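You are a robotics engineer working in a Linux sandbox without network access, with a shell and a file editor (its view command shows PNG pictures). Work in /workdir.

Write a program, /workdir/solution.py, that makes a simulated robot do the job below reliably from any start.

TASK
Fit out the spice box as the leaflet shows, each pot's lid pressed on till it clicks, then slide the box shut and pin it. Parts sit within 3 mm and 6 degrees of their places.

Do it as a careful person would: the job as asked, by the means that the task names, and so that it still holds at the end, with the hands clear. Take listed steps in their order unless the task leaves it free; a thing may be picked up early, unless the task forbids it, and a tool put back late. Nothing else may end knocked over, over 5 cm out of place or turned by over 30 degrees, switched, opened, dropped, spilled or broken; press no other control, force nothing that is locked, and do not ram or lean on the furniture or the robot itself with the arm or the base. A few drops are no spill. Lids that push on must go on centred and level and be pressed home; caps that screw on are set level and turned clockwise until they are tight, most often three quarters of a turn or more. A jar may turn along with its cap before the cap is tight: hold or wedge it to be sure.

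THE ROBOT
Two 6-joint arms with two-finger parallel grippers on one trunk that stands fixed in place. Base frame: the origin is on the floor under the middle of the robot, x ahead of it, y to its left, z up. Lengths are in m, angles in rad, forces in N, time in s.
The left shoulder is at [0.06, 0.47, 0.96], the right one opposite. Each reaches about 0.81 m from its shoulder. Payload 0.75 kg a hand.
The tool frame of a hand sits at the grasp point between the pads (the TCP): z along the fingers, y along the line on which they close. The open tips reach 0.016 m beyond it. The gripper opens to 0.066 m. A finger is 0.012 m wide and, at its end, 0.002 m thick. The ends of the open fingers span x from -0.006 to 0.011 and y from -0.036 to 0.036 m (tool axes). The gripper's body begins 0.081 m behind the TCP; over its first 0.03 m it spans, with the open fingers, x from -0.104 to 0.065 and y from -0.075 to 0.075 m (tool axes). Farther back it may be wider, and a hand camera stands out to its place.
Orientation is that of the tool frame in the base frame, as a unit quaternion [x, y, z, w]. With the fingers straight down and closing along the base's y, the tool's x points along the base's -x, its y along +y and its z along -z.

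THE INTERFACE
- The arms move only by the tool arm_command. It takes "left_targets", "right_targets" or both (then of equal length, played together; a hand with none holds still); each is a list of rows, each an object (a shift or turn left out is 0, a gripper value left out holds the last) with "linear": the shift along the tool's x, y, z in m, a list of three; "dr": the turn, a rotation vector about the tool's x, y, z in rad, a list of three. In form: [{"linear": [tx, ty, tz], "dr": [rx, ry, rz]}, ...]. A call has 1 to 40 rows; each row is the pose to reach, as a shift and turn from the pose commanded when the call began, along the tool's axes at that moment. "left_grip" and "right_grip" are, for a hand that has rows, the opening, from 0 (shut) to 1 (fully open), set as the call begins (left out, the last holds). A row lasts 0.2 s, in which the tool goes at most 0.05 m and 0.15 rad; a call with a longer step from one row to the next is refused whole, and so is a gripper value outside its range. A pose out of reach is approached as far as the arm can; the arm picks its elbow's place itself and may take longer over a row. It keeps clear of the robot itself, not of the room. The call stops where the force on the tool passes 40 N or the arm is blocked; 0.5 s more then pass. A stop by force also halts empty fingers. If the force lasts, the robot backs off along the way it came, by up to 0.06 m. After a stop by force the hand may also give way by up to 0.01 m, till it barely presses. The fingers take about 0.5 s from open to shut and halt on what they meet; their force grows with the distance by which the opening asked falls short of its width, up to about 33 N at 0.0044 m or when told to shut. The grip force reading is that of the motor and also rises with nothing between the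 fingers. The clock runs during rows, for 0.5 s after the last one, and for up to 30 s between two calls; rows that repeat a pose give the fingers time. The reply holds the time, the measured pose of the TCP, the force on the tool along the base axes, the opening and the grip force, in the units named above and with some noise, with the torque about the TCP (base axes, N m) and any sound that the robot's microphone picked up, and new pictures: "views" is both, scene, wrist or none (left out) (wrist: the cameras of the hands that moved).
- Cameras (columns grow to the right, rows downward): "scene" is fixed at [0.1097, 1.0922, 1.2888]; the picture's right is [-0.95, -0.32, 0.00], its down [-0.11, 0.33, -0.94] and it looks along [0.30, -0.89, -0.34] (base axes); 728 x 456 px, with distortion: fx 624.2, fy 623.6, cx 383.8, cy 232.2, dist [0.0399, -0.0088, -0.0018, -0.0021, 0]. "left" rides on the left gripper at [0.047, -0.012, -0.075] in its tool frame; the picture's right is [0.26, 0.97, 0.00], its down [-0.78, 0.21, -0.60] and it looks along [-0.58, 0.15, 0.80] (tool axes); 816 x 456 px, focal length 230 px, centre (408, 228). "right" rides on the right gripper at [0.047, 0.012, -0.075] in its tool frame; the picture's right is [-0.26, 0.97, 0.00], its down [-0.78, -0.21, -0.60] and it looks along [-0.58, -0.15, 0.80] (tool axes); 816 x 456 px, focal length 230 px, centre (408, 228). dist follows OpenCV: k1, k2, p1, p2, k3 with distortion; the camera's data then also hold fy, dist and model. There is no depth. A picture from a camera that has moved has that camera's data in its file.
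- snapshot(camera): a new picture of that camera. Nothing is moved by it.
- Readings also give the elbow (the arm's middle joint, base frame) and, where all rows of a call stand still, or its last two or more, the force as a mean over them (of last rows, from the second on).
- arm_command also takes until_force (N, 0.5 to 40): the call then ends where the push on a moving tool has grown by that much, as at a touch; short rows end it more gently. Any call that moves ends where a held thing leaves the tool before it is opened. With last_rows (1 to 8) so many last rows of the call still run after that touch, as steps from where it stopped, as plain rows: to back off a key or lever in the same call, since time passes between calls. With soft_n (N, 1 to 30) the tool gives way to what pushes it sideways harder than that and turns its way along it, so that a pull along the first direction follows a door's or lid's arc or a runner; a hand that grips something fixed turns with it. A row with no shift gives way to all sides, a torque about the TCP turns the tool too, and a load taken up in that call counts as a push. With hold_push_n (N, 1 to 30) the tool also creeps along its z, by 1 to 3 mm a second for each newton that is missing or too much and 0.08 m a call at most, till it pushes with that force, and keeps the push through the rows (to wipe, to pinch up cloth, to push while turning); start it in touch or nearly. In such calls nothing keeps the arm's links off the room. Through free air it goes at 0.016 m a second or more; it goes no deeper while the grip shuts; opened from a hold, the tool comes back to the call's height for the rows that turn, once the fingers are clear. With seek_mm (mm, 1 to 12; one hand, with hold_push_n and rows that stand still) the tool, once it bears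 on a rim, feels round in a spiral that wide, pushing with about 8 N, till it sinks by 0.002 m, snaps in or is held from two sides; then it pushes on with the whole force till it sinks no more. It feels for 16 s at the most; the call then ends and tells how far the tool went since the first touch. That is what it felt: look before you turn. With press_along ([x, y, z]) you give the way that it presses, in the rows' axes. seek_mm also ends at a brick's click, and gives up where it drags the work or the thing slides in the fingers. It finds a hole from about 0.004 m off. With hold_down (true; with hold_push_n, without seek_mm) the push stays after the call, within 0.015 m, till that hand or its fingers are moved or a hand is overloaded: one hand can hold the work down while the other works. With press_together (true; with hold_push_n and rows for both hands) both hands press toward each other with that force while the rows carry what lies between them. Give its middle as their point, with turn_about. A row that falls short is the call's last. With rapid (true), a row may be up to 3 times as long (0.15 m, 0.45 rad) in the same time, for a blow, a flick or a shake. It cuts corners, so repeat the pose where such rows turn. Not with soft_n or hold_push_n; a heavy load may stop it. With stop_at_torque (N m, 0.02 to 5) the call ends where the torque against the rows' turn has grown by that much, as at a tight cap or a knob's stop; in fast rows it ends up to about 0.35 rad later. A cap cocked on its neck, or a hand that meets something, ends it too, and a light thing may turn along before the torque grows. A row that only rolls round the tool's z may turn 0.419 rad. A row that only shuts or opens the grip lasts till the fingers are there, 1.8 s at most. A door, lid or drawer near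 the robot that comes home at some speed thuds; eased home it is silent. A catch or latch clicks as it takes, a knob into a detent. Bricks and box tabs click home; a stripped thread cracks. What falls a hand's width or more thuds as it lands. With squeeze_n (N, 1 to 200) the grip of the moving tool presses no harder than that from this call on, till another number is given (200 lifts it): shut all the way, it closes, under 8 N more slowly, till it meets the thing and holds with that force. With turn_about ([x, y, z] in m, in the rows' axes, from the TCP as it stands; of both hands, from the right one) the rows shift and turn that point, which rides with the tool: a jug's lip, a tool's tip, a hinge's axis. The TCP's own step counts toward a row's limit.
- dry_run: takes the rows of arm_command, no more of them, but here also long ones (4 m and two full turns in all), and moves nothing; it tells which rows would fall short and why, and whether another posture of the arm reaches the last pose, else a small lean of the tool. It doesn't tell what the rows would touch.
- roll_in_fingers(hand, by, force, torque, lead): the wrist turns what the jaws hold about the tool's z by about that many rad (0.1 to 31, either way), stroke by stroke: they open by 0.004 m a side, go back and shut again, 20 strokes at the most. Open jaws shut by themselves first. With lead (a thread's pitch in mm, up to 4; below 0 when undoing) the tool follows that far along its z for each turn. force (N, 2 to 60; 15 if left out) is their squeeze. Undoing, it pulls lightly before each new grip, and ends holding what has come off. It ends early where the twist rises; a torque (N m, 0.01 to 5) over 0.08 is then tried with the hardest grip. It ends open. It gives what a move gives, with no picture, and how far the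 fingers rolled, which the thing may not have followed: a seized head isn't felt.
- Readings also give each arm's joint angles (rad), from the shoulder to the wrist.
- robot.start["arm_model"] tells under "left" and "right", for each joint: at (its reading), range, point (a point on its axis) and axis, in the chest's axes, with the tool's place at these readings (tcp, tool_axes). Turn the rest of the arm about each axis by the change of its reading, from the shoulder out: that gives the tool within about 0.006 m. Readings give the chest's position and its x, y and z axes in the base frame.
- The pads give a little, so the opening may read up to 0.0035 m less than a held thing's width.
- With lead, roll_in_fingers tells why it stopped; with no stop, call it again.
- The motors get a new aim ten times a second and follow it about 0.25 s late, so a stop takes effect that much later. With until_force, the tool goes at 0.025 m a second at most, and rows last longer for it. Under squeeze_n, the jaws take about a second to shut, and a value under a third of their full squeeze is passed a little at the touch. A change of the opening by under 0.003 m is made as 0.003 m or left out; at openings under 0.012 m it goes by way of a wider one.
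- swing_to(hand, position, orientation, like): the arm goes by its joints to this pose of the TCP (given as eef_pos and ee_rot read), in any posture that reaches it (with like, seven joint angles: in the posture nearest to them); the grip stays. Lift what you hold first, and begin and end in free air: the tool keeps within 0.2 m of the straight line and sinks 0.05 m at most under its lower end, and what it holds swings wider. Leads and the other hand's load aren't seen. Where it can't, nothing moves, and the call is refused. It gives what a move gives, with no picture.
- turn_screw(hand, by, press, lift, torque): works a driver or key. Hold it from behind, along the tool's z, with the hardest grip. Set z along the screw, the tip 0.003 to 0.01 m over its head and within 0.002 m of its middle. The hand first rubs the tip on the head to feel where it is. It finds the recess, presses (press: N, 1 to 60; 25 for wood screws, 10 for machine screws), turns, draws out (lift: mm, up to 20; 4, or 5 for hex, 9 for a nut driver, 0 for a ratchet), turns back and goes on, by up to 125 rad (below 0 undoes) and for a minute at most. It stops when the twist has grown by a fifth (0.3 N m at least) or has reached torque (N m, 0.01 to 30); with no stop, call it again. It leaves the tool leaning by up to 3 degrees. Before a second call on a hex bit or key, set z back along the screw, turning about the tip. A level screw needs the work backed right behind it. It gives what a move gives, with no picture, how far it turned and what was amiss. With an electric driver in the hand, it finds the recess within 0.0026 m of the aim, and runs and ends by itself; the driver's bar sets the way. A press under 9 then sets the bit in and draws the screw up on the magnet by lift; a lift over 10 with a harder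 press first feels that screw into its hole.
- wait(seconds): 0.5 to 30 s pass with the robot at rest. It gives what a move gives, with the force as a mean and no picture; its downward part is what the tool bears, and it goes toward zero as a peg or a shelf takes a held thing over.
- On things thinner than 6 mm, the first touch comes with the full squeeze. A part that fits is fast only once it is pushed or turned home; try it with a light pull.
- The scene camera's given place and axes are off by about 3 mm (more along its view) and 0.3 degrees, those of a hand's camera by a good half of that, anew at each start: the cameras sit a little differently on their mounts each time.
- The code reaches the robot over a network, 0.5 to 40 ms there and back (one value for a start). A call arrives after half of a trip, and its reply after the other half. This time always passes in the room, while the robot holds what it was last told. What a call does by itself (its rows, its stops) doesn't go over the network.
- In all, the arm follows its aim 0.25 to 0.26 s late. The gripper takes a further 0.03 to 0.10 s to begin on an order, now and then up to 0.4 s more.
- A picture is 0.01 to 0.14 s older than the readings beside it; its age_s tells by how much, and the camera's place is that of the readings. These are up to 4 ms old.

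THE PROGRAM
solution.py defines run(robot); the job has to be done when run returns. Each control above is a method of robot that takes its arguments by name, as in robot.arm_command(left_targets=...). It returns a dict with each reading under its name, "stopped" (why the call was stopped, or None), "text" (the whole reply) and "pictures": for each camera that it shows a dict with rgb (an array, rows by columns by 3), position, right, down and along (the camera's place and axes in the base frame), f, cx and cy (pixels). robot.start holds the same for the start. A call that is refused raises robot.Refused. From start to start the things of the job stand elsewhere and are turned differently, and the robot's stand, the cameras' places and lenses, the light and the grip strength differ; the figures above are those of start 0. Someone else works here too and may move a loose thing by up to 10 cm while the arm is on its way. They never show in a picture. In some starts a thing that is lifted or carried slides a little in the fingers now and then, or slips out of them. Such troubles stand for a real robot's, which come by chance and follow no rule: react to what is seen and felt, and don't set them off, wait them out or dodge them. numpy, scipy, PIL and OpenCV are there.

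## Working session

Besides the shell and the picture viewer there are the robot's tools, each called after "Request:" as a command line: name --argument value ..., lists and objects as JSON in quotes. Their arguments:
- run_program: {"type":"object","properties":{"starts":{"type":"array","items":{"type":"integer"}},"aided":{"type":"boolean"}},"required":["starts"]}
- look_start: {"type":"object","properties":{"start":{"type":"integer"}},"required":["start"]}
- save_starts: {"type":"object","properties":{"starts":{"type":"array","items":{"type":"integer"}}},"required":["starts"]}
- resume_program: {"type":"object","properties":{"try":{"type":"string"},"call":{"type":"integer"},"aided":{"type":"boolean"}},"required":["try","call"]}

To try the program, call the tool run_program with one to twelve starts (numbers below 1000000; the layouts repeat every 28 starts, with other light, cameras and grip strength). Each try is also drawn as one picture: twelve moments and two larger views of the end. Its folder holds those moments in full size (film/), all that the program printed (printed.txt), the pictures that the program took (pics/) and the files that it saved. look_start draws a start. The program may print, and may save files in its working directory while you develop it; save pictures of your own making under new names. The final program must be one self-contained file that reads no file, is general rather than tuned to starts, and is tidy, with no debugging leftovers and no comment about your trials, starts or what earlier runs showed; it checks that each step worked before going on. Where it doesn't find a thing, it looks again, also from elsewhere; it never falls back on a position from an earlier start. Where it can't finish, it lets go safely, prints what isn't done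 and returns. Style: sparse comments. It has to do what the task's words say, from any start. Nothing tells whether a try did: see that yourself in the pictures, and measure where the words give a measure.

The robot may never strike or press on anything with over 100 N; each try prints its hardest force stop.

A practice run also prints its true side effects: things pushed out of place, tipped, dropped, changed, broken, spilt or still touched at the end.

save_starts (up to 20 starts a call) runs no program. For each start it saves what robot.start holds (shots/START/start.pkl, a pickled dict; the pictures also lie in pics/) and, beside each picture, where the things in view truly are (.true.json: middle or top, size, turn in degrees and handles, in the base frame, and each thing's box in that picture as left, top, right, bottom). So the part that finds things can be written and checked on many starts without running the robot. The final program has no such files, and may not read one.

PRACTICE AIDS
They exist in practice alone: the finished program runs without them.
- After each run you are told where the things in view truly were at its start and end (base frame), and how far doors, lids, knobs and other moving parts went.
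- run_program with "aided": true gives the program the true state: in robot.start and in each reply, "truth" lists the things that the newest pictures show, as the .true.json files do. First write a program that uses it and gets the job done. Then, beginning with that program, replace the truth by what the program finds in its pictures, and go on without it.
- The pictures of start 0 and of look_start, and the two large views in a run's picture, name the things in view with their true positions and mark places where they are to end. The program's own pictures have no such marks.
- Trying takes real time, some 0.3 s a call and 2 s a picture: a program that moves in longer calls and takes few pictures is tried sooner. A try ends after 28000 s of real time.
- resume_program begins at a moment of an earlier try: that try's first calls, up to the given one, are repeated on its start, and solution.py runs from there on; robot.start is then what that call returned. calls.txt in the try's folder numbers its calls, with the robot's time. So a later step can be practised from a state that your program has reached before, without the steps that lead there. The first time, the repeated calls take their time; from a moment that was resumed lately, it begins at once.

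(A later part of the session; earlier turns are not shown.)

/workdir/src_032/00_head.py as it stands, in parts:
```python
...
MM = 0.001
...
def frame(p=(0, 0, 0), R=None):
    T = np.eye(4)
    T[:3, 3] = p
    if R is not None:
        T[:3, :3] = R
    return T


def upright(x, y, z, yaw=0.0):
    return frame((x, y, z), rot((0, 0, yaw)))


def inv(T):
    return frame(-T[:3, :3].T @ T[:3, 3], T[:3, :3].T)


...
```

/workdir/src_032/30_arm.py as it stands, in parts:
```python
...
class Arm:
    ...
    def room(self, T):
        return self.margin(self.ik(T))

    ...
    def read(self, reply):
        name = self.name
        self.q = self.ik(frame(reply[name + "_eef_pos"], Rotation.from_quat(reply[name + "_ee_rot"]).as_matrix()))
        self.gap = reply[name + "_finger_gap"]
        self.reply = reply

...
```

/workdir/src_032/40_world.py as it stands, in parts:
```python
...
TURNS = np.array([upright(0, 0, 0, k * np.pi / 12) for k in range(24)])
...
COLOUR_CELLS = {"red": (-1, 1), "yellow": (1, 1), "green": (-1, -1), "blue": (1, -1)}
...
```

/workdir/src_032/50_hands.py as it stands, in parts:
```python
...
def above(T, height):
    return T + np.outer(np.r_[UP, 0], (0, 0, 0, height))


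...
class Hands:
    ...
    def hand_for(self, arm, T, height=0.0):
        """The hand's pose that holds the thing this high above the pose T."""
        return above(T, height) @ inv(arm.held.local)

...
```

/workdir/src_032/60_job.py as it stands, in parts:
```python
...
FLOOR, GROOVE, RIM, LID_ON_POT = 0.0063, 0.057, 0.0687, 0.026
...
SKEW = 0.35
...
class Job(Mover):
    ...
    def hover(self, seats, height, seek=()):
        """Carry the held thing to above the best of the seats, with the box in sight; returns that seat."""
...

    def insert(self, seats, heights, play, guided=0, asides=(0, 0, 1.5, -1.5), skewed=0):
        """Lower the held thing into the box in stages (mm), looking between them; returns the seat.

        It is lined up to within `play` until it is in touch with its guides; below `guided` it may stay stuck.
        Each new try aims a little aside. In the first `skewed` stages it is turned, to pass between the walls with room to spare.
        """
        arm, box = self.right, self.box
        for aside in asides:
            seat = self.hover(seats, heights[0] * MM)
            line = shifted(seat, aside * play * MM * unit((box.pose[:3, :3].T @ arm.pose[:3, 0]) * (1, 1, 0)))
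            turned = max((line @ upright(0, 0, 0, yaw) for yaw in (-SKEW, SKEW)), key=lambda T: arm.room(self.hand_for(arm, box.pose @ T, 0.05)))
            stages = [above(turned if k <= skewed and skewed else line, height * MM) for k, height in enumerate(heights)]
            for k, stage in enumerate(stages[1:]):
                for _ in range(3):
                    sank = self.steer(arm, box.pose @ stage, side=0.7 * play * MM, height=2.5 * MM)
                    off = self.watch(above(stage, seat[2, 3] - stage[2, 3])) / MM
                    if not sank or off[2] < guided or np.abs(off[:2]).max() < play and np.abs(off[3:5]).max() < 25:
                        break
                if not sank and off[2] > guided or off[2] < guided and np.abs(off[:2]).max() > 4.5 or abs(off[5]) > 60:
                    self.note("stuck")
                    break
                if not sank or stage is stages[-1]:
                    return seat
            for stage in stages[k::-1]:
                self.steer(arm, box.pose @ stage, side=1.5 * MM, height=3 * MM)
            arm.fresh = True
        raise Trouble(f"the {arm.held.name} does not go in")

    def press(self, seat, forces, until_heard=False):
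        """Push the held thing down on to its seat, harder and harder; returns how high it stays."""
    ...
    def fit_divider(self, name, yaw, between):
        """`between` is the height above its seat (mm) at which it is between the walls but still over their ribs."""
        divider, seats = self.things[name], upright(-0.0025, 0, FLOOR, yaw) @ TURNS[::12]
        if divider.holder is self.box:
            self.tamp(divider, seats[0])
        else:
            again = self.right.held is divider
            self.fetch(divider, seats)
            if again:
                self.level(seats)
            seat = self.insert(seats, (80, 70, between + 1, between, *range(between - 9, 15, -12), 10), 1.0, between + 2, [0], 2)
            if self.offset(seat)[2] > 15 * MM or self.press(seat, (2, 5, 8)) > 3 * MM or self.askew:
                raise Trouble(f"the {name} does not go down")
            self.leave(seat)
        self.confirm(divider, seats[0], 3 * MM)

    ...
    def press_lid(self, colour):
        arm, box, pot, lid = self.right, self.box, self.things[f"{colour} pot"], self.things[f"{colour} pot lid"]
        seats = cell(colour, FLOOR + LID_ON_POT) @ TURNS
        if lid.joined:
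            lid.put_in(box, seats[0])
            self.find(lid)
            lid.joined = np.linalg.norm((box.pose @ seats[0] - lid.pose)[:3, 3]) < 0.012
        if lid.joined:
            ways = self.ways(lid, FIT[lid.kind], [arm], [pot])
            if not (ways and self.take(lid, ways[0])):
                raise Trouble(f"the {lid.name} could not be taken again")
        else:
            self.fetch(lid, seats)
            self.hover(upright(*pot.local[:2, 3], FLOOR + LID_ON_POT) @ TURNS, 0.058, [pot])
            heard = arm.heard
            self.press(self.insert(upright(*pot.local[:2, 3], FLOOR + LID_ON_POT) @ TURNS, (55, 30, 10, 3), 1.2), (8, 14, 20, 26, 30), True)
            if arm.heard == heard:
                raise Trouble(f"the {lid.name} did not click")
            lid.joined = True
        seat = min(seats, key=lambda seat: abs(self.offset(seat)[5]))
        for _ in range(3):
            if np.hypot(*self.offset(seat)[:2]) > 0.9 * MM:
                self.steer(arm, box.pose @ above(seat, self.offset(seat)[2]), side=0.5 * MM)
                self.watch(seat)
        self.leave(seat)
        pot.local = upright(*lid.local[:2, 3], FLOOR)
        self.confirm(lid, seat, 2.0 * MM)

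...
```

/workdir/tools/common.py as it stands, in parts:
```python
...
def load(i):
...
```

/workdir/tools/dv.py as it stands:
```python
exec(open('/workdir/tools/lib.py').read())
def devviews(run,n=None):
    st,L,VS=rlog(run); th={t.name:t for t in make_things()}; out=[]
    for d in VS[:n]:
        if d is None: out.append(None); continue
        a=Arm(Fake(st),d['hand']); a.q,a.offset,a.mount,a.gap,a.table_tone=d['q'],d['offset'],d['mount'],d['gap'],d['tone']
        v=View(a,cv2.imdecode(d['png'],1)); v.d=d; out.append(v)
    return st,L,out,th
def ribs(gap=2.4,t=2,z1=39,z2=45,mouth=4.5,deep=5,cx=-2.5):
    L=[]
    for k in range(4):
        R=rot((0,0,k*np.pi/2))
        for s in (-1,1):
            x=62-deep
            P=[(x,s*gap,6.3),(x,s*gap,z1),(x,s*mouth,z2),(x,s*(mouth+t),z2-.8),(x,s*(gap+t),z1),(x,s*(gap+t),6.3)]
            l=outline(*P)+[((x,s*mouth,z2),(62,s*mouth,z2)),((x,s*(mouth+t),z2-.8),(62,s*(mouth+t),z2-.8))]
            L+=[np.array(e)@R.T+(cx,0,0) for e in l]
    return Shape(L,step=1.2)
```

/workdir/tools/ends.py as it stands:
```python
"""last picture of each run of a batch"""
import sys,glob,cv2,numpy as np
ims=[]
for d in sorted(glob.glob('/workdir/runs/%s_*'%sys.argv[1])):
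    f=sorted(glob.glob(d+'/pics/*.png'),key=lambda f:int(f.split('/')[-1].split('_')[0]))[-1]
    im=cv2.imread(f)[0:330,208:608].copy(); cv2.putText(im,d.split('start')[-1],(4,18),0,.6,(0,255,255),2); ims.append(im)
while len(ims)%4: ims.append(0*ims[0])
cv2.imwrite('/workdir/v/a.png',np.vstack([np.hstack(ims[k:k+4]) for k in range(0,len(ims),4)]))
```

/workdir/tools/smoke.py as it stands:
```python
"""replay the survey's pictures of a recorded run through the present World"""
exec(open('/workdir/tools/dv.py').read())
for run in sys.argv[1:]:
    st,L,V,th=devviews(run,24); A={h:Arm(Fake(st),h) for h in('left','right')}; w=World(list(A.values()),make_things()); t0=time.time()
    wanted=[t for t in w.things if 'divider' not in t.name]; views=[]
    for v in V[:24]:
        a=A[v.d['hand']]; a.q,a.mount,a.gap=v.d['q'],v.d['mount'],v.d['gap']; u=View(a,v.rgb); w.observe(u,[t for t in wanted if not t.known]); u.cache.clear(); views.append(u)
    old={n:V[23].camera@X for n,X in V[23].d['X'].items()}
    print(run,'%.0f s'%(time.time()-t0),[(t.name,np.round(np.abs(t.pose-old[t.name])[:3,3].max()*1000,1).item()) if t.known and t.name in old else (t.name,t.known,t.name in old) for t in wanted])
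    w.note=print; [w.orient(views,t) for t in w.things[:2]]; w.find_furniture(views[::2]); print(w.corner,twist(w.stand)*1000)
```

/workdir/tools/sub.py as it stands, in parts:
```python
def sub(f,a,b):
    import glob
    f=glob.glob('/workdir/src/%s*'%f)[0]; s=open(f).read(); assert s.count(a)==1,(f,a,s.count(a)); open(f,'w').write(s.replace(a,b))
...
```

View /workdir/v/a.png

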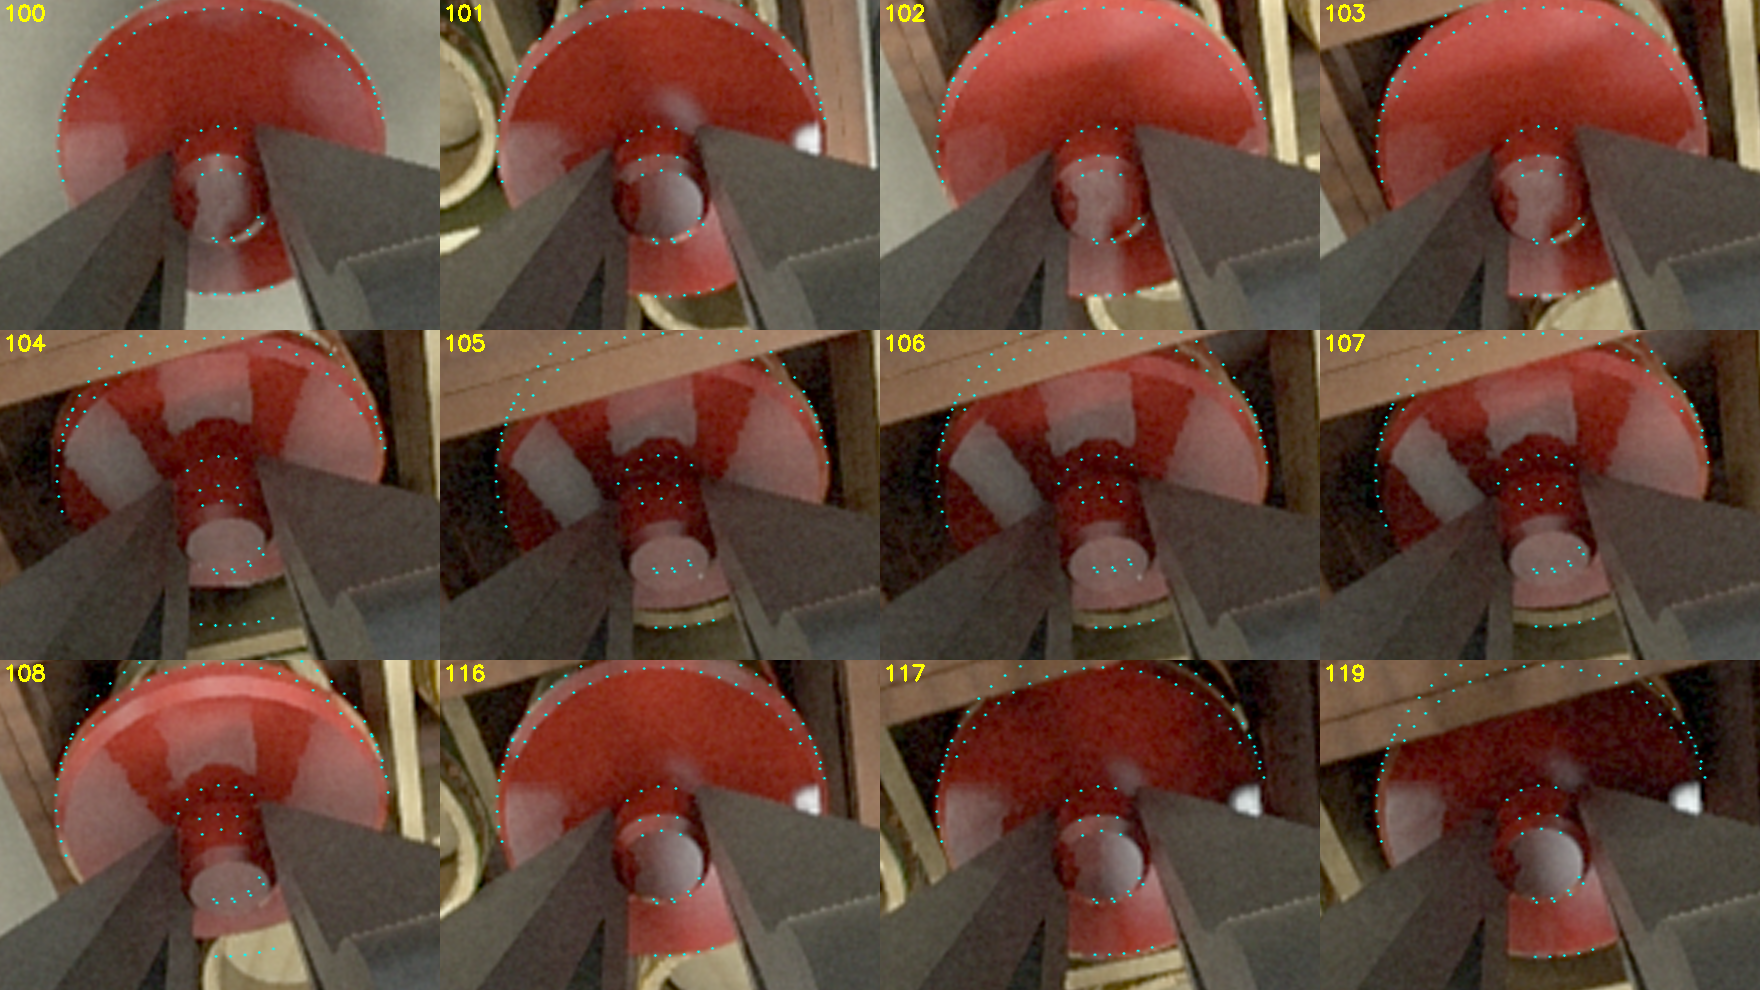

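```bash
cd /workdir && export OMP_NUM_THREADS=1 OPENBLAS_NUM_THREADS=1 && python3 tools/lids.py 028 029 033 | cut -c1-170; cat > /tmp/p.py <<'E'
exec(open('/workdir/tools/dv.py').read())
import pickle
for run in sorted(glob.glob('/workdir/runs/02[89]_*')+glob.glob('/workdir/runs/033_*')):
    st,L,VS=pickle.load(open(run+'/log.pkl','rb'))
    out=[]
    for c in COLOUR_CELLS:
        seq=[]
        for d in VS:
            if d and d['held']==c+' pot lid' and c+' pot' in d['X'] and 'box' in d['X']:
                p=(inv(d['X']['box'])@d['X'][c+' pot'])[:2,3]*1000+(2.5,0); p=tuple(np.round(np.abs(p),1))
                if not seq or seq[-1]!=p: seq.append(p)
        out.append(' '.join('%.1f,%.1f'%p for p in seq))
    print(run[-3:],' | '.join(out))
E
python3 /tmp/p.py; grep -n -B2 -A28 "^def box_shape" src/10_shapes.py
```

```text
152  (4) 8:0 * 14:-2 (-0) (0) | (-1047) (2) (2) * 8:-2 (0) (0) (0) (0) | (-1047) (4) 8:-0 * 14:-2 (0) (0) (0) | (-1047) (4) * 8:-0 (0) (0) (0)
153  (-524) (2) * 8:-1 (0) (0) | (1) * 8:-0 (0) (1) (1) | (-1047) (3) * 8:-0 (0) (0) | (-1047) (1) * 8:-0 (0) (-0)
154  (-1047) (2) * 8:0 (0) (1) (0) | (0) (3) * 8:1 (1) (-1) (-1) (-1) | (-1047) (2) (2) * 8:-1 (-1) (1) (1) (1) | (-1047) (1) (2) 8:-0 * 14:-1 (-1) (-0) (-0)
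155  (-1047) (-1047) (1) * 8:0 (0) (1) | (-1047) (2) * 8:-1 (-1) (-0) | (-524) (2) * 8:-0 (-0) (-0) | (-1047) (3) * 8:-0 (-0) (-0)
156  (-524) (1) * 8:-0 (0) | (-1047) (2) * 8:-0 (0) (0) (-0) | (-524) (3) 8:0 * 14:-2 (0) (0) (0) | (-1047) (1) * 8:-0 (-0) (0)
157  (-1047) (2) 8:1 * 14:-0 (-0) (1) | (-1047) (3) * 8:1 (1) (1) | (-1047) (2) * 8:0 (0) (1) | (-1047) (2) 8:1 * 14:-0 (0) (0)
158  (-1047) (4) 8:2 14:1 20:1 26:0 30:-0 (1) T (1) * 8:-0 (-0) (0) | (-524) (2) * 8:0 (1) (0) | (-1047) (1) * 8:-0 (0) (1) (1) | (2) 8:1 * 14:-1 (0) (1)
159  (-1047) (2) * 8:-0 (0) (0) | (-1047) (2) * 8:0 (0) (1) (0) | (-1047) (2) * 8:0 (1) (1) | (-1047) (-4) 8:-5 * 14:-6 (-4) (-4) (-4) (-4)
160  (-524) (3) * 8:-0 (-0) | (-1047) (2) 8:0 * 14:-1 (-0) (0) | (-1047) (2) (2) 8:1 * 14:-2 (0) (0) | (-1047) (2) * 8:-0 (0) (0)
161  (-1047) (6) (1) 8:0 * 14:-1 (-0) (-0) | (-1047) (2) 8:0 * 14:-1 (0) | (-1047) (2) * 8:-1 (-0) (0) | (-1047) (3) * 8:-0 (0) (0)
162  (-524) (3) * 8:1 (1) | (2) * 8:0 (1) (1) | (-2094) (1) * 8:0 (0) (0) | (-1047) (5) (5) 8:5 14:5 20:4 26:4 30:4 (5) T S S S S S (0) 8:-0 * 14:-1 (-1) (-1)
163  (0) (1) * 8:-0 (0) (0) | (1) * 8:0 (0) (0) (-0) | (-1047) (2) * 8:-1 (-0) (-0) | (-1047) (1) 8:0 * 14:-2 (-0) (-0)
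164  (-1047) (2) (2) * 8:0 (1) (1) | (-1047) (2) * 8:1 (1) (2) (1) | (-1047) (3) * 8:0 (1) (-2) (-3) | (-1047) (3) * 8:0 (4) (4) T (2)
165  (1) 8:-1 * 14:-4 (-0) (-0) | (-1047) (3) (1) 8:-0 * 14:-3 (0) (0) | (-1047) (2) 8:-1 * 14:-4 (-0) (-0) (-0) | (-1047) (1) 8:-0 * 14:-2 (-1) (-0)
166  (-524) (1) * 8:-0 (-0) (0) | (-1047) (2) * 8:-0 (1) (1) | (-1047) (1) * 8:-0 (0) (0) (0) (0) | (-1047) (1) * 8:-0 (0) (0)
167  (-1047) (2) * 8:0 (0) (1) | (-1047) (2) * 8:0 (0) (0) (0) (0) | (-1047) (2) * 8:0 (1) (1) (1) | (-1047) (2) * 8:0 (1) (1) (1) (1)
168  (-1047) (2) * 8:0 (1) (1) | (-1047) (1) * 8:-0 (1) (0) (0) | (-1047) (1) * 8:-0 (0) (0) | (-524) (3) * 8:-0 (-4) (0) (0)
169  (-1047) (-1047) (2) 8:1 * 14:-0 (1) | (-1047) (2) * 8:0 (1) (1) | (-524) (3) * 8:-0 (0) (0) | (-1047) (2) (2) * 8:0 (-1) (1) (1)
170  (-1047) (2) * 8:-0 (0) (2) | (-1047) (1) * 8:-1 (-0) (0) | (-1047) (2) 8:0 * 14:-2 (-0) (-0) | (-1047) (2) 8:0 * 14:-1 (0)
171  (-1047) (2) * 8:-0 (0) (1) (1) (1) T (1) (0) (2) | (-524) (3) (2) * 8:0 (1) (1) | (-1047) (2) * 8:0 (1) (1) (2) | (-1047) (3) * 8:1 (1) (1)
172  (-1047) (2) * 8:-0 (0) (0) (-0) | (-1047) (3) * 8:1 (1) (1) | (-1047) (3) * 8:-0 (2) (1) (2) (3) | (-1047) (3) * 8:1 (-0) (-0) (-0)
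173  (-1047) (2) * 8:-0 (0) | (-1571) (2) * 8:-0 (0) (0) | (3) 8:1 * 14:-0 (0) (-0) | (-1047) (2) * 8:-0 (0) (1)
174  (-1047) (1) * 8:0 (0) (0) | (-1047) (2) 8:1 * 14:-0 (-0) (0) | (-524) ? T (3) * 8:1 (1) (2) | (-1047) (2) 8:0 * 14:-1 (-0) (-0)
180  (3) 8:0 * 14:-1 (0) (0) (0) | (-1047) (2) * 8:0 (0) (1) | (-1047) (4) 8:-0 * 14:-2 (1) (1) | (-1047) (2) * 8:0 (1) (1)
175  (-1047) (3) (2) 8:1 14:1 20:1 26:1 30:0 (3) T S (2) (2) * 8:0 (1) (1) (0) | (-524) (1) * 8:-0 (0) (0) (0) (0) | (2) * 8:-1 (0) (0) | (-1047) (1) * 8:-0 (0) (0)
152 34.1,33.1 35.3,33.2 | 34.9,35.2 35.5,35.0 | 34.1,31.1 34.3,32.3 | 34.7,33.2 34.4,33.0
153 32.2,32.2 32.7,33.3 | 32.9,35.4 33.5,35.5 | 34.6,34.4 34.4,34.3 | 34.8,32.8 34.2,32.8
154 34.4,33.2 34.3,32.2 | 34.7,34.5 33.5,34.4 | 34.5,35.1 34.1,35.0 | 34.2,34.4
155 34.1,35.7 35.3,36.1 | 33.5,35.8 33.2,34.5 | 34.2,33.9 34.0,34.0 | 33.1,32.8 33.1,32.7
156 32.3,33.2 32.5,33.3 | 32.3,35.6 31.8,34.6 | 34.5,31.6 34.5,32.1 | 34.8,31.9 34.7,32.2
157 34.0,33.5 34.7,35.4 | 33.8,35.5 35.0,35.6 | 33.7,32.5 33.2,32.8 | 35.2,34.3 35.0,33.4
158 32.9,34.7 33.3,34.7 32.8,33.7 | 33.9,34.3 | 33.5,33.4 32.9,33.0 | 33.8,32.6 34.0,33.0
159 32.6,34.7 31.1,35.0 | 32.0,33.4 32.7,34.0 | 33.1,32.5 33.6,32.6 | 35.4,32.7 35.2,32.7
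160 31.6,33.7 32.3,31.7 | 33.3,31.7 33.5,32.0 | 35.6,34.1 35.3,34.2 | 32.4,33.2 33.1,33.9
161 33.4,34.2 34.0,34.5 | 33.9,33.2 34.2,31.9 | 35.2,33.8 35.3,34.1 | 32.5,32.0 31.8,32.5
162 34.0,32.2 33.2,32.3 | 33.0,32.3 32.6,31.6 | 33.6,34.5 34.1,34.7 | 36.5,35.6 36.6,37.6 35.3,34.3
163 33.0,34.5 33.2,34.9 | 32.4,33.9 33.3,34.4 | 33.4,32.8 32.6,32.7 | 33.2,33.3 32.7,32.8
164 34.7,36.1 34.7,35.8 | 33.0,34.9 32.7,33.8 | 35.5,35.4 35.5,35.2 | 33.8,33.0 33.6,32.9 31.7,31.6
165 32.0,34.1 32.4,33.5 | 32.4,32.6 31.9,33.1 | 32.7,34.1 33.1,33.6 | 35.2,33.8 34.9,34.6
166 33.5,34.9 34.1,35.6 | 34.0,34.7 33.7,33.8 | 34.2,34.3 33.8,34.7 | 35.1,35.2 34.6,34.9
167 34.2,34.3 35.2,35.2 | 34.5,33.6 33.7,32.8 | 33.6,32.5 35.2,33.4 | 33.7,31.8 32.9,31.8
168 34.4,34.1 35.5,34.5 | 32.2,33.4 32.3,33.6 | 33.9,36.6 33.3,36.4 | 33.3,32.3 33.0,31.9
169 33.6,33.6 33.5,32.4 | 32.8,32.7 33.4,31.6 | 33.8,34.5 32.8,34.9 | 32.1,34.3 32.9,36.1
170 32.5,33.8 34.3,33.9 | 33.2,34.3 32.8,33.0 | 33.3,34.5 | 33.9,33.6 33.0,33.1
171 33.2,35.0 33.7,35.4 35.0,32.5 | 33.1,34.8 32.5,34.9 | 32.6,34.8 33.6,33.6 | 32.7,33.9 34.0,32.3
172 35.0,33.2 33.4,34.0 | 35.2,36.0 35.8,34.9 | 33.8,32.6 33.1,32.4 | 34.0,31.6
173 32.7,33.5 33.0,32.3 | 35.0,32.3 35.3,32.4 | 32.8,33.4 32.5,33.1 | 34.5,33.0 34.3,32.9
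174 32.3,33.6 33.6,34.1 | 32.1,34.4 33.2,34.8 | 34.1,33.3 33.5,33.3 | 32.4,32.9 33.2,31.0
180 34.1,34.1 34.2,34.2 | 33.1,33.2 | 32.2,34.0 32.0,33.5 | 35.3,34.9 35.1,34.7
175 34.3,33.1 36.3,36.2 36.3,32.2 | 33.0,34.3 33.4,34.1 | 32.6,33.5 32.2,33.4 | 35.3,34.4 35.0,34.7
102-
103-
104:def box_shape():
105-    lines, rings, blocks, skin = box_parts()
106-    return Shape(lines, rings, blocks=blocks, skin={"walnut": skin})
107-
108-
109-def filled_box_shape(lids):
110-    """The box with its dividers, and with shut pots at the places (x, y) in `lids`."""
111-    lines, rings, blocks, skin = box_parts()
112-    lines += mirrored([((-59, 2, 44), (54, 2, 44))] + outline((-64.5, 0, 62.7), (-64.5, 62, 62.7), (73.6, 62, 62.7)), 1)
113-    lines += [((x, -57, 44), (x, 57, 44)) for x in (-4.5, -0.5)]
114-    rings += [(*ring, x, y) for x, y in lids for ring in ((25, 41.1, NEAR), (25, 42, FAR), (7, 53, FAR))]
115-    return Shape(lines, rings, blocks=blocks + [((-64.5, -62, 0), (59.4, 62, 37))], skin={"walnut": skin}, step=3, clear=0.5)
116-
117-
118-def shut_box_shape():
119-    (lines, _, blocks, skin), (cover_lines, rings, cover_blocks) = box_parts(), cover_parts(2.5, 57)
120-    return Shape(lines + cover_lines, rings, blocks=blocks + cover_blocks, skin={"walnut": skin[:-2] + spots((66,), (-40, 40), 74.5)})
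121-
122-
123-def cover_parts(x=0.0, z=0.0):
124-    a, b, plate, top = 71.0, 65.5, 5.0, 17.5
125-    lines = mirrored([((-65, b, 3.6), (a, b, 3.6)), ((-65, b, 0), (a, b, 0)), ((a, 0, 0), (a, b, 0)),
126-                      ((-a, 0, 3), (-a, 59, 3)), ((a, 61.3, plate), (a, 61.3, top))]
127-                     + outline((a, 0, top), (a, 61.3, top), (57, 61.3, top), (57, 0, top))
128-                     + outline((57, 61.3, top), (57, 61.3, plate), (57, 0, plate)) + [((57, 61.3, plate), (a, 61.3, plate))], 1)
129-    blocks = [((-68, -b, 0), (a, b, 3.6)), ((-66, -64, 0), (a, 64, plate)), ((57, -61.3, 0), (a, 61.3, top))]
130-    rings = [(43.1, plate + z, BOTH, x - 5.2, 0), (4.0, top + z, BOTH, x + 64, 0)]
131-    return list(np.add(lines, (x, 0, z))), rings, list(np.add(blocks, (x, 0, z)))
132-
```

```bash
cd /workdir && cat tools/build.py; cat whole.py tools/whole.py 2>/dev/null; cat tools/sub.py; ls tools; ls *.py; grep -n "CHECK" runs/028_start162/notes.txt runs/033_start175/notes.txt | tr '\n' ' '
```

```text
import sys,glob,base64,pickle
s=''.join(open(f).read().rstrip('\n')+'\n\n\n' for f in sorted(glob.glob('/workdir/src/*.py'))).rstrip('\n')+'\n'
if len(sys.argv)==1:
    import re
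    s=s.replace('\n    def note(self, *words):\n        pass\n','')
    s=''.join(l for l in s.splitlines(True) if not re.match(r'\s*(self\.note\(|if hasattr\(self, "(note|spy)"\))',l))
for f in sys.argv[1:]:
    if f.endswith('.pkl'):
        f=glob.glob(f)[0]; b=open(f,'rb').read(); s+='\nRESUME=%r\n'%base64.b64encode(b); print('resume',f.split('/')[-2],'call',pickle.loads(b)['n'])
    else: s+='\n\n'+open(f).read()
open('/workdir/solution.py','w').write(s); compile(s,'solution.py','exec'); print(len(s.split('\n')),'lines')
@tapped
def run(robot):
    job=BEGIN(robot,Job); steps=job.steps(); first=getattr(job,'at',0)
    for k,(name,*step) in list(enumerate(steps))[first:]:
        job.at=k; NOTE('=====',name); CHECK(job,'%02d'%k)
        trouble=job.persist(*step)
        if trouble:
            print('GAVE UP',name,trouble); break
    job.persist(job.withdraw)
    print('troubles:',[l.split('TROUBLE')[1].strip() for l in open('notes.txt') if 'TROUBLE' in l])
def sub(f,a,b):
    import glob
    f=glob.glob('/workdir/src/%s*'%f)[0]; s=open(f).read(); assert s.count(a)==1,(f,a,s.count(a)); open(f,'w').write(s.replace(a,b))
def cut(f,a,b,new):
    import glob
    f=glob.glob('/workdir/src/%s*'%f)[0]; s=open(f).read(); assert s.count(a)==1,(f,a,s.count(a)); i=s.index(a); j=s.index(b,i+1) if b else len(s); open(f,'w').write(s[:i]+new+s[j:])
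brief.sh
build.py
common.py
dev.py
dv.py
ends.py
ev_survey.py
explib.py
fingers.py
fit0.py
lib.py
lids.py
off.py
show.py
sim.py
smoke.py
sub.py
trace.py
drop.py
drop_div.py
drop_pots.py
exp.py
exp_div.py
final_032.py
solution.py
t.py
t2.py
whole.py
runs/028_start162/notes.txt:2:[0 v-1] CHECK 00 runs/028_start162/notes.txt:6:[51 v25] CHECK 01 runs/028_start162/notes.txt:45:[103 v41] CHECK 02 runs/028_start162/notes.txt:75:[145 v54] CHECK 03 runs/028_start162/notes.txt:104:[199 v70] CHECK 04 runs/028_start162/notes.txt:130:[237 v81] CHECK 05 runs/028_start162/notes.txt:156:[284 v92] CHECK 06 runs/028_start162/notes.txt:173:[308 v99] CHECK 07 runs/028_start162/notes.txt:205:[357 v113] CHECK 08 runs/028_start162/notes.txt:231:[393 v124] CHECK 09 runs/028_start162/notes.txt:264:[446 v139] CHECK 10 runs/028_start162/notes.txt:340:[568 v171] CHECK 11 runs/028_start162/notes.txt:377:[646 v189] CHECK 12 runs/033_start175/notes.txt:2:[0 v-1] CHECK 00 runs/033_start175/notes.txt:9:[51 v25] CHECK 01 runs/033_start175/notes.txt:49:[107 v42] CHECK 02 runs/033_start175/notes.txt:80:[148 v55] CHECK 03 runs/033_start175/notes.txt:97:[175 v63] CHECK 04 runs/033_start175/notes.txt:124:[223 v75] CHECK 05 runs/033_start175/notes.txt:147:[260 v86] CHECK 06 runs/033_start175/notes.txt:163:[286 v93] CHECK 07 runs/033_start175/notes.txt:234:[401 v124] CHECK 08 runs/033_start175/notes.txt:277:[474 v142] CHECK 09 runs/033_start175/notes.txt:305:[511 v153] CHECK 10 runs/033_start175/notes.txt:338:[569 v168] CHECK 11 runs/033_start175/notes.txt:368:[625 v182] CHECK 12 
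```

```bash
cd /workdir && export OMP_NUM_THREADS=1 OPENBLAS_NUM_THREADS=1 && cat > /tmp/e.py <<'E'
exec(open('/workdir/tools/sub.py').read())
sub('60','''    def insert(self, seats, heights, play, guided=0, asides=(0, 0, 1.5, -1.5), skewed=0):''',
'''    def skewed(self, line):
        """Of two small turns of a divider, the one that leaves the arm more room."""
        turns = [line @ upright(0, 0, 0, yaw) for yaw in (-SKEW, SKEW)]
        return max(turns, key=lambda T: self.right.room(self.hand_for(self.right, self.box.pose @ T, 0.05)))

    def insert(self, seats, heights, play, guided=0, asides=(0, 0, 1.5, -1.5), entry=None):''')
sub('60','''Each new try aims a little aside. In the first `skewed` stages it is turned, to pass between the walls with room to spare.''',
'''Each new try aims a little aside. For the first three stages, `entry` may give a pose that is farther from the walls.''')
sub('60','''            turned = max((line @ upright(0, 0, 0, yaw) for yaw in (-SKEW, SKEW)), key=lambda T: arm.room(self.hand_for(arm, box.pose @ T, 0.05)))
            stages = [above(turned if k <= skewed and skewed else line, height * MM) for k, height in enumerate(heights)]''',
'''            roomy = entry(line) if entry else line
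            stages = [above(roomy if k < 3 else line, height * MM) for k, height in enumerate(heights)]''')
sub('60','''1.0, between + 2, [0], 2)''','''1.0, between + 2, [0], self.skewed)''')
sub('60','''            self.hover(upright(*pot.local[:2, 3], FLOOR + LID_ON_POT) @ TURNS, 0.058, [pot])
            heard = arm.heard
            self.press(self.insert(upright(*pot.local[:2, 3], FLOOR + LID_ON_POT) @ TURNS, (55, 30, 10, 3), 1.2), (8, 14, 20, 26, 30), True)
''','''            self.hover(upright(*pot.local[:2, 3], FLOOR + LID_ON_POT) @ TURNS, 0.058, [pot])
            heard, on_pot = arm.heard, upright(*pot.local[:2, 3], FLOOR + LID_ON_POT) @ TURNS
            seat = self.insert(on_pot, (55, 34, 13, 10, 3), 1.2, entry=lambda line: frame(seats[0, :3, 3], line[:3, :3]))
            self.press(seat, (8, 14, 20, 26, 30), True)
''')
E
python3 /tmp/e.py && python3 tools/build.py tools/dev.py whole.py runs/033_start175/ck_07.pkl && python3 tools/smoke.py 028_start152 2>&1 | tail -5; grep -n -A8 "^def frame" src/00_head.py; sed -n 264,340p runs/028_start162/notes.txt | grep -v feel | cut -c1-130
```

```text
resume 033_start175 call 286
2116 lines
028_start152 17 s [('box', 0.1), ('rack', 0.1), ('sliding lid', 0.1), ('red pot', 0.1), ('yellow pot', 0.1), ('green pot', 0.2), ('blue pot', 0.1), ('red pot lid', 0.1), ('yellow pot lid', 0.2), ('green pot lid', 0.1), ('blue pot lid', 0.1), ('pin', False, False)]
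orient box 7 [88.99 70.33 71.16 68.26]
orient rack 7 [86.08 67.81]
[ 0.35 -0.62] [736. -75. 740.   0.   0.   0.]
35:def frame(p=(0, 0, 0), R=None):
36-    T = np.eye(4)
37-    T[:3, 3] = p
38-    if R is not None:
39-        T[:3, :3] = R
40-    return T
41-
42-
43-def upright(x, y, z, yaw=0.0):
[446 v139] CHECK 10
[447 v139] fetch blue pot lid None
[447 v139] relocate blue pot lid present 17.89 ('left', np.float64(0.4), 0.3, array([  368. ,   -30. , -1047.2]), 'total 1.12')
[450 v140]   track blue pot lid q 0.63 seen 1.00 like 0.91 False
[450 v140] take blue pot lid True [-0.1 -0.1  0.   0.   0.   0. ]
[454 v141] take blue pot lid True [-0.1 -0.2  0.   0.   0.   0. ]
[458 v141] err [ 0.3 -0.3  0.6 -4.3  3.4  1.4]
[459 v141] gap 12.5 [ 0.4  0.4  0.7 -4.5  3.3  3.3]
[467 v143] fetch blue pot lid (np.float64(0.23), 0.15)
[470 v144] take blue pot lid True [-2.8  1.3  0.   0.   0.   0. ]
[473 v145] take blue pot lid True [-3.3  1.5  0.   0.   0.   0. ]
[478 v145] err [-0.  -0.1  0.5 -3.4 -4.1 -1.5]
[479 v145] gap 12.5 [-0.1  0.3  0.3 -2.4 -6.  -0.6]
[483 v147] locate blue pot q 0.60 seen 0.35 like 0.50 [ 1.4  1.5  0.1  0.8 -0.4  0. ]
[487 v149] rel [-0.6  0.3 30.9 -6.3 18.  -4.3] True [  401.7  -174.4 -1827.8]
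[490 v150] rel [ 1.  -0.1  7.5  1.6  0.5  6.7] True [  401.2  -174.1 -1829.3]
[496 v151] rel [ 2.4 -0.4  6.1 -8.4 14.4 -2. ] True [  400.9  -174.2 -1831.1]
[502 v152] rel [ 2.7  0.2  5.2  6.4 -2.2  2.1] True [  400.6  -174.3 -1832.3]
[508 v153] rel [ 2.5  1.7  5.2  7.5 -3.9 -4.8] True [  399.8  -174.1 -1833.1]
[509 v153] push 8 [ -2.8  -1.   -4.6 -15.6   3.1  16.3]
[510 v153] push 14 [ -2.8  -0.8  -4.7 -18.2   1.6  20.1]
[511 v153] push 20 [ -2.8  -0.5  -4.4 -24.2  -5.2  32. ]
[512 v153] push 26 [ -2.7  -0.2  -4.1 -28.  -10.7  43.9]
[513 v153] push 30 [ -2.6  -0.1  -4.  -28.4 -12.6  45.9]
[515 v154] rel [ 2.7  1.9  4.8  9.8 -2.2 -7.8] True [  399.2  -174.  -1833.9]
[515 v154] TROUBLE the blue pot lid did not click
[522 v156] put_down stuck [-0.3  0.2 -8.7 -1.1  1.8 -0.9]
[526 v157] put_down stuck [ 0.  -1.1 -8.5 -4.6 -0.2  5.4]
[527 v158]   track box q 0.68 seen 0.21 like 0.59 False
[529 v158] put_down stuck [-0.8 -0.1 -8.6 -0.3 -2.  -2.4]
[530 v159]   track box q 0.69 seen 0.23 like 0.59 False
[532 v159] put_down stuck [ 0.  -1.4 -8.7 -0.8 -1.2 -0.4]
[533 v160]   track box q 0.72 seen 0.20 like 0.00 False
[535 v160] put_down stuck [ 0.  -0.  -8.2 -1.  -3.2  0.9]
[537 v160] fetch blue pot lid (np.float64(0.21), 0.15)
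[539 v161] take blue pot lid True [-1.1 -3.   0.   0.   0.   0. ]
[541 v162] take blue pot lid True [-1.  -3.1  0.   0.   0.   0. ]
[542 v162] err [ 0.4 -0.4 -0.4 -1.8  2.7 -1.3]
[543 v162] gap 12.4 [ 0.7 -0.2 -0.2  0.2 -0.8 -1.5]
[547 v164] locate blue pot q 0.66 seen 0.36 like 0.50 [-1.4 -3.3  0.2  0.3 -0.9 -0. ]
[552 v166] rel [ 0.5  0.2 27.8 -5.1  1.8  3.9] True [  397.9  -174.  -1837.6]
[555 v167] rel [ -0.8  -0.2   8.1  -0.5 -22.    0.2] True [  398.   -174.  -1837.5]
[557 v168] rel [ 1.   0.6  0.5 -1.3 -9.3 -3.7] True [  398.   -173.9 -1837.6]
[558 v168] push 8 [-0.3 -0.2  0.1 -4.5 -3.7 11.5]
[559 v168]    >> None ['heard: snap']
[559 v168] push 14 [ 0.9  0.   1.  -7.4 -9.1 15.6]
[561 v169] rel [ -0.4  -0.7  -0.8  -4.2 -24.   -4.7] True [  397.9  -173.9 -1836.6]
[565 v170] rel [ 0.3 -0.  -0.8  2.2 -4.9  3.2] True [  397.9  -174.  -1837.1]
[568 v171] locate blue pot lid q 0.65 seen 0.82 like 0.50 [-1.6 -0.6  0.2  3.8 -2.   0. ]
[568 v171] confirm blue pot lid True [ 0.6 -1.3  0.2]
[568 v171] ===== slide the box shut
[568 v171] CHECK 11
```

Request:
resume_program --try "033_start175" --call 286

```text
start 175: the program ran to its end; ended at 1121 s after 373 calls; force stops 0; side effects: none; picture: runs/034_start175/film.png
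truly, at the start (base frame, m): spice box middle [0.399, -0.178, 0.774], turned 178.0 degrees; slotted divider middle [0.535, -0.35, 0.765], turned -90.0 degrees; slotted divider middle [0.575, -0.35, 0.765], turned -90.0 degrees; red spice pot middle [0.493, -0.027, 0.756], turned -109.0 degrees; yellow spice pot middle [0.397, 0.246, 0.756], turned 19.0 degrees; green spice pot middle [0.585, 0.016, 0.756], turned -133.0 degrees; blue spice pot middle [0.339, -0.027, 0.756], turned 149.0 degrees; sliding lid middle [0.431, -0.481, 0.749], turned 87.0 degrees; locking pin middle [0.522, -0.163, 0.747], turned -4.0 degrees; red pot lid middle [0.593, 0.157, 0.751], turned -105.0 degrees; yellow pot lid middle [0.58, -0.088, 0.751], turned -108.0 degrees; green pot lid middle [0.387, 0.062, 0.751], turned -64.0 degrees; blue pot lid middle [0.529, 0.252, 0.751], turned -64.0 degrees; leaflet middle [0.774, -0.083, 0.873], turned -89.0 degrees
truly, at the end (base frame, m): spice box middle [0.385, -0.27, 0.774], turned 92.0 degrees; sliding lid middle [0.385, -0.268, 0.806], turned 92.0 degrees; locking pin middle [0.383, -0.204, 0.807], turned 31.0 degrees; blue pot lid middle [0.417, -0.239, 0.783], turned -92.0 degrees
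troubles: []
```

```bash
cd /workdir && export OMP_NUM_THREADS=1 OPENBLAS_NUM_THREADS=1 && awk '/===== press on the red/,/===== slide/' runs/034_start175/notes.txt | grep -E "=====|rel |push|snap|locate .* pot q|confirm|stuck" | cut -c1-90; python3 tools/build.py tools/dev.py whole.py runs/028_start162/ck_10.pkl
```

```text
[286 v-1] ===== press on the red lid
[326 v7] locate red pot q 0.64 seen 0.37 like 0.25 [ 0.8  3.3  0.1 -0.4  0.9  0. ]
[330 v9] rel [ 0.4  0.1 32.6 -3.8  9.6 -2.9] True [ 387.  -270.7 1578. ]
[336 v10] rel [  1.5   0.9  14.7   9.7 -19.7  -6.9] True [ 387.2 -270.6 1580. ]
[338 v11] rel [ 0.4  0.1 11.8  0.6 12.2  4.5] True [ 387.1 -270.5 1581.1]
[341 v12] rel [ -0.1   0.5  10.2   3.6 -26.1  -4.1] True [ 387.1 -270.4 1581.7]
[343 v13] rel [ 0.6  0.   8.4 -1.  -8.8  3.5] True [ 387.1 -270.3 1581.9]
[348 v14] rel [-0.3  0.1  2.3 -0.9  9.  -0.3] True [ 387.1 -270.3 1581.6]
[349 v14]    >> None ['heard: snap']
[349 v14] push 8 [-0.7 -0.3  0.1 -3.1  1.   0.3]
[351 v15] rel [ 1.   0.6  0.2  5.4 -5.  -0.5] True [ 387.1 -270.4 1582.1]
[357 v16] rel [ -1.7  -0.    0.7 -16.6  12.3  -0.6] True [ 387.2 -270.4 1582. ]
[363 v17] rel [-0.1 -0.4  0.5  3.2 -7.3  1.4] True [ 387.1 -270.3 1581.9]
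[366 v18] confirm red pot lid True [-0.3 -0.2  0.1]
[366 v18] ===== press on the yellow lid
[400 v26] locate yellow pot q 0.61 seen 0.40 like 0.11 [0.2 0.4 0.1 1.2 0.8 0. ]
[408 v28] rel [ 0.6 -0.6 34.8  0.6 -4.4  3. ] True [ 386.9 -270.8 1578. ]
[410 v29] rel [-1.  -0.7 12.  -4.2 -2.3 -4.3] True [ 387.  -270.9 1577.8]
[412 v30] rel [-0.7  0.6  8.9  1.6  0.6  3.1] True [ 387.1 -271.  1577.8]
[415 v31] rel [-0.5  0.5  1.8 -0.3  4.6 -2.7] True [ 387.1 -271.  1577.4]
[416 v31]    >> None ['heard: snap']
[416 v31] push 8 [ 0.3 -0.2  0.5 -3.4  2.8  2.8]
[418 v32] rel [-0.5  0.4  0.3 -0.7  0.6 -1.9] True [ 387.2 -271.1 1577.3]
[424 v33] rel [ 0.2 -0.2  0.1 -1.9  3.7  4.1] True [ 387.1 -271.2 1576.9]
[427 v34] confirm yellow pot lid True [-0.1 -0.1  0.4]
[427 v34] ===== press on the green lid
[444 v38] locate green pot q 0.87 seen 0.55 like 0.50 [ 0.   0.7  0.2  0.9  0.4 -0. ]
[448 v40] rel [-0.5 -0.5 33.7  5.8 -4.9 -4.1] True [ 387.2 -271.4 1579.6]
[454 v41] rel [  0.4   0.5  13.1  -5.3  -6.8 -12.3] True [ 387.1 -271.5 1580.6]
[457 v42] rel [ 0.2  0.2  8.4  5.2 -1.3 -0.9] True [ 386.9 -271.5 1581. ]
[459 v43] rel [-0.1 -0.4  1.8 -0.6  8.5 -1.9] True [ 386.8 -271.3 1581.6]
[460 v43]    >> None ['heard: snap']
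[460 v43] push 8 [ 0.3  0.1  0.2 -5.7 -6.2  6.4]
[462 v44] rel [ 0.2 -0.   0.1 -0.7  2.2 -0. ] True [ 386.9 -271.4 1582.4]
[468 v45] rel [-1.2  0.4  0.1  1.8  6.2  3. ] True [ 386.7 -271.4 1580.4]
[474 v46] rel [-0.8  0.1  0.2  2.1  3.6 -1.1] True [ 386.6 -271.4 1580.7]
[477 v47] confirm green pot lid True [ 0.4  0.4 -0.2]
[477 v47] ===== press on the blue lid
[510 v55] locate blue pot q 0.77 seen 0.51 like 0.50 [ 0.4 -0.1  0.2 -0.7  0.6 -0. ]
[518 v57] rel [  0.3   0.9  33.9   5.  -13.    1. ] True [ 386.6 -271.4 1578.4]
[520 v58] rel [-1.3 -1.1 11.5 -1.7  2.8 -5.8] True [ 386.6 -271.6 1579.4]
[523 v59] rel [ 1.   0.5 12.2 -1.3 -2.2  5.2] True [ 386.4 -271.7 1579.5]
[525 v60] rel [ 0.5  0.2  9.  -4.1 -4.8  2.3] True [ 386.5 -271.7 1579.7]
[529 v61] rel [ 0.2  0.3  1.3  6.8 -8.7 -0.9] True [ 386.5 -271.6 1579.7]
[530 v61]    >> None ['heard: snap']
[530 v61] push 8 [ 1.1  0.1  0.5 -3.1 -3.4  5.2]
[532 v62] rel [ -1.3  -0.3  -9.1  -2.  -29.9  -1. ] True [ 386.6 -271.5 1579.4]
[536 v63] rel [-0.1  0.7 -7.2  4.9  7.9  1.5] True [ 386.6 -271.6 1580.4]
[539 v64] confirm blue pot lid True [ 0.3 -0.7 -0.1]
[539 v64] ===== slide the box shut
resume 028_start162 call 446
2116 lines
```

Request:
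resume_program --try "028_start162" --call 446

```text
start 162: the program ran to its end; ended at 1155 s after 189 calls; force stops 0; side effects: none; picture: runs/035_start162/film.png
truly, at the start (base frame, m): spice box middle [0.429, -0.158, 0.774], turned -13.0 degrees; slotted divider middle [0.535, -0.35, 0.765], turned -90.0 degrees; slotted divider middle [0.575, -0.35, 0.765], turned -90.0 degrees; red spice pot middle [0.488, 0.15, 0.756], turned 3.0 degrees; yellow spice pot middle [0.376, 0.264, 0.756], turned 7.0 degrees; green spice pot middle [0.38, 0.184, 0.756], turned 18.0 degrees; blue spice pot middle [0.385, -0.011, 0.756], turned 78.0 degrees; sliding lid middle [0.407, -0.351, 0.749], turned -91.0 degrees; locking pin middle [0.489, -0.514, 0.747], turned 79.0 degrees; red pot lid middle [0.577, 0.136, 0.751], turned 32.0 degrees; yellow pot lid middle [0.568, -0.194, 0.751], turned 55.0 degrees; green pot lid middle [0.619, -0.109, 0.751], turned -179.0 degrees; blue pot lid middle [0.516, 0.293, 0.751], turned 65.0 degrees
truly, at the end (base frame, m): spice box middle [0.392, -0.176, 0.774], turned -107.0 degrees; sliding lid middle [0.391, -0.178, 0.806], turned -107.0 degrees; blue pot lid middle [0.353, -0.195, 0.783], turned -100.0 degrees
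troubles: []
```

```bash
cd /workdir && export OMP_NUM_THREADS=1 OPENBLAS_NUM_THREADS=1 && grep -E "=====|rel |push|snap|locate .* pot q|confirm|stuck" runs/035_start162/notes.txt | cut -c1-90; python3 tools/ends.py 035; diff <(cat src_032/*.py) <(cat src/*.py)
```

```text
[446 v-1] ===== press on the blue lid
[481 v7] locate blue pot q 0.64 seen 0.38 like 0.50 [ 1.8  1.6  0.1 -0.3 -0.4  0. ]
[485 v9] rel [-0.2 -0.7 33.5 -7.1 14.3 -1.3] True [  401.6  -174.5 -1827.2]
[488 v10] rel [-0.8 -0.6 11.2 -8.  -1.   1. ] True [  401.7  -174.5 -1826.5]
[490 v11] rel [  2.    0.1   9.   -8.2 -19.2   0.5] True [  401.8  -174.5 -1826. ]
[492 v12] rel [  1.5  -0.3   9.8   4.9 -12.8   1.5] True [  401.3  -174.6 -1828.1]
[494 v13] rel [ 1.6  0.4  9.9  2.9 -6.7 -1.9] True [  400.7  -175.  -1828.6]
[499 v14] rel [ 0.9 -0.1  3.3 -1.2 -0.5  2. ] True [  399.8  -175.2 -1831.5]
[500 v14]    >> None ['heard: snap']
[500 v14] push 8 [ 0.2 -0.2  1.1 -1.5 -5.2  4.4]
[502 v15] rel [  1.3   0.2  -0.8   6.  -20.6   0.1] True [  398.9  -175.1 -1836.2]
[508 v16] rel [ -0.4  -0.1   1.2 -11.8  11.6   2. ] True [  398.6  -175.3 -1837.4]
[511 v17] confirm blue pot lid True [-0.1 -0.6  0.4]
[511 v17] ===== slide the box shut
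[550 v26] rel [ 0.3 -0.2 -0.4 -4.7 -1.5 -3.8] True [  398.4  -175.  -1835.5]
[552 v27] rel [-0.3  0.3 -1.1 -2.2 -5.  -3.6] True [  398.3  -174.9 -1835.6]
[554 v28] rel [ 0.1  0.5 -0.2 -4.5  1.2 -4.5] True [  398.7  -174.5 -1833.5]
[556 v29] rel [-0.2  0.1  0.6 -3.1  5.1  1.1] True [  398.7  -174.7 -1834.2]
[559 v30] rel [-0.8  0.1  1.6 -4.4 11.1  1.4] True [  398.7  -174.7 -1835.8]
[562 v31] rel [-1.5  0.6  1.1 -5.5  4.2  1.5] True [  398.5  -174.7 -1837.5]
[564 v32] rel [ 0.3  0.8  1.2 -5.9  2.2 -0.6] True [  398.5  -174.8 -1836.3]
[566 v33] rel [-0.1  0.5  1.2 -6.4  1.6  2.3] True [  398.5  -174.9 -1834.8]
[576 v35] confirm sliding lid True [-0.3  0.4 -0.1]
[576 v35] ===== pin it
[598 v40] rel [ -1.2   0.1  36.8 -19.3   4.2  -4.7] True [  398.9  -171.4 -1841.2]
[601 v41] rel [-0.   0.4 37.8  8.7  3.3 -1.5] True [  398.8  -171.5 -1838.2]
[605 v42] rel [  1.1  -0.2  33.7   3.2 -10.9   0.5] True [  398.7  -171.4 -1837.9]
[609 v43] rel [-0.7 -0.2 35.3 -7.7 11.8 -3.1] True [  398.6  -171.3 -1837.4]
[614 v44] rel [ 1.3 -0.5 23.1 -3.3 -9.1  6.5] True [  397.7  -171.2 -1841.8]
[617 v45] rel [ 0.1 -0.2 21.8 -0.3 -0.   1.6] True [  397.6  -171.2 -1849.2]
[620 v46] rel [ 1.5  0.  10.4  1.3 -1.4 -0.3] True [  396.9  -170.6 -1850.9]
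[624 v47] rel [ 0.6 -0.3  1.1 -2.6 -2.8 -3.5] False [  396.8  -170.4 -1850.8]
[625 v47] push 2 [-0.3  0.5 -0.5  0.6 -2.1  7. ]
[626 v47] push 5 [-0.3  0.8 -0.4 -6.  -7.3 13.1]
[628 v48] rel [ 0.4  0.1  0.8  4.9  4.  -8.6] False [  396.6  -170.2 -1850.7]
[631 v49] confirm pin False [0. 0. 0.]
[634 v50] confirm pin True [ 0.5 -0.5  0. ]
1742c1742,1747
<     def insert(self, seats, heights, play, guided=0, asides=(0, 0, 1.5, -1.5), skewed=0):
---
>     def skewed(self, line):
>         """Of two small turns of a divider, the one that leaves the arm more room."""
>         turns = [line @ upright(0, 0, 0, yaw) for yaw in (-SKEW, SKEW)]
>         return max(turns, key=lambda T: self.right.room(self.hand_for(self.right, self.box.pose @ T, 0.05)))
> 
>     def insert(self, seats, heights, play, guided=0, asides=(0, 0, 1.5, -1.5), entry=None):
1746c1751
<         Each new try aims a little aside. In the first `skewed` stages it is turned, to pass between the walls with room to spare.
---
>         Each new try aims a little aside. For the first three stages, `entry` may give a pose that is farther from the walls.
1752,1753c1757,1758
<             turned = max((line @ upright(0, 0, 0, yaw) for yaw in (-SKEW, SKEW)), key=lambda T: arm.room(self.hand_for(arm, box.pose @ T, 0.05)))
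<             stages = [above(turned if k <= skewed and skewed else line, height * MM) for k, height in enumerate(heights)]
---
>             roomy = entry(line) if entry else line
>             stages = [above(roomy if k < 3 else line, height * MM) for k, height in enumerate(heights)]
1853c1858
<             seat = self.insert(seats, (80, 70, between + 1, between, *range(between - 9, 15, -12), 10), 1.0, between + 2, [0], 2)
---
>             seat = self.insert(seats, (80, 70, between + 1, between, *range(between - 9, 15, -12), 10), 1.0, between + 2, [0], self.skewed)
1882,1883c1887,1889
<             heard = arm.heard
<             self.press(self.insert(upright(*pot.local[:2, 3], FLOOR + LID_ON_POT) @ TURNS, (55, 30, 10, 3), 1.2), (8, 14, 20, 26, 30), True)
---
>             heard, on_pot = arm.heard, upright(*pot.local[:2, 3], FLOOR + LID_ON_POT) @ TURNS
>             seat = self.insert(on_pot, (55, 34, 13, 10, 3), 1.2, entry=lambda line: frame(seats[0, :3, 3], line[:3, :3]))
>             self.press(seat, (8, 14, 20, 26, 30), True)
```

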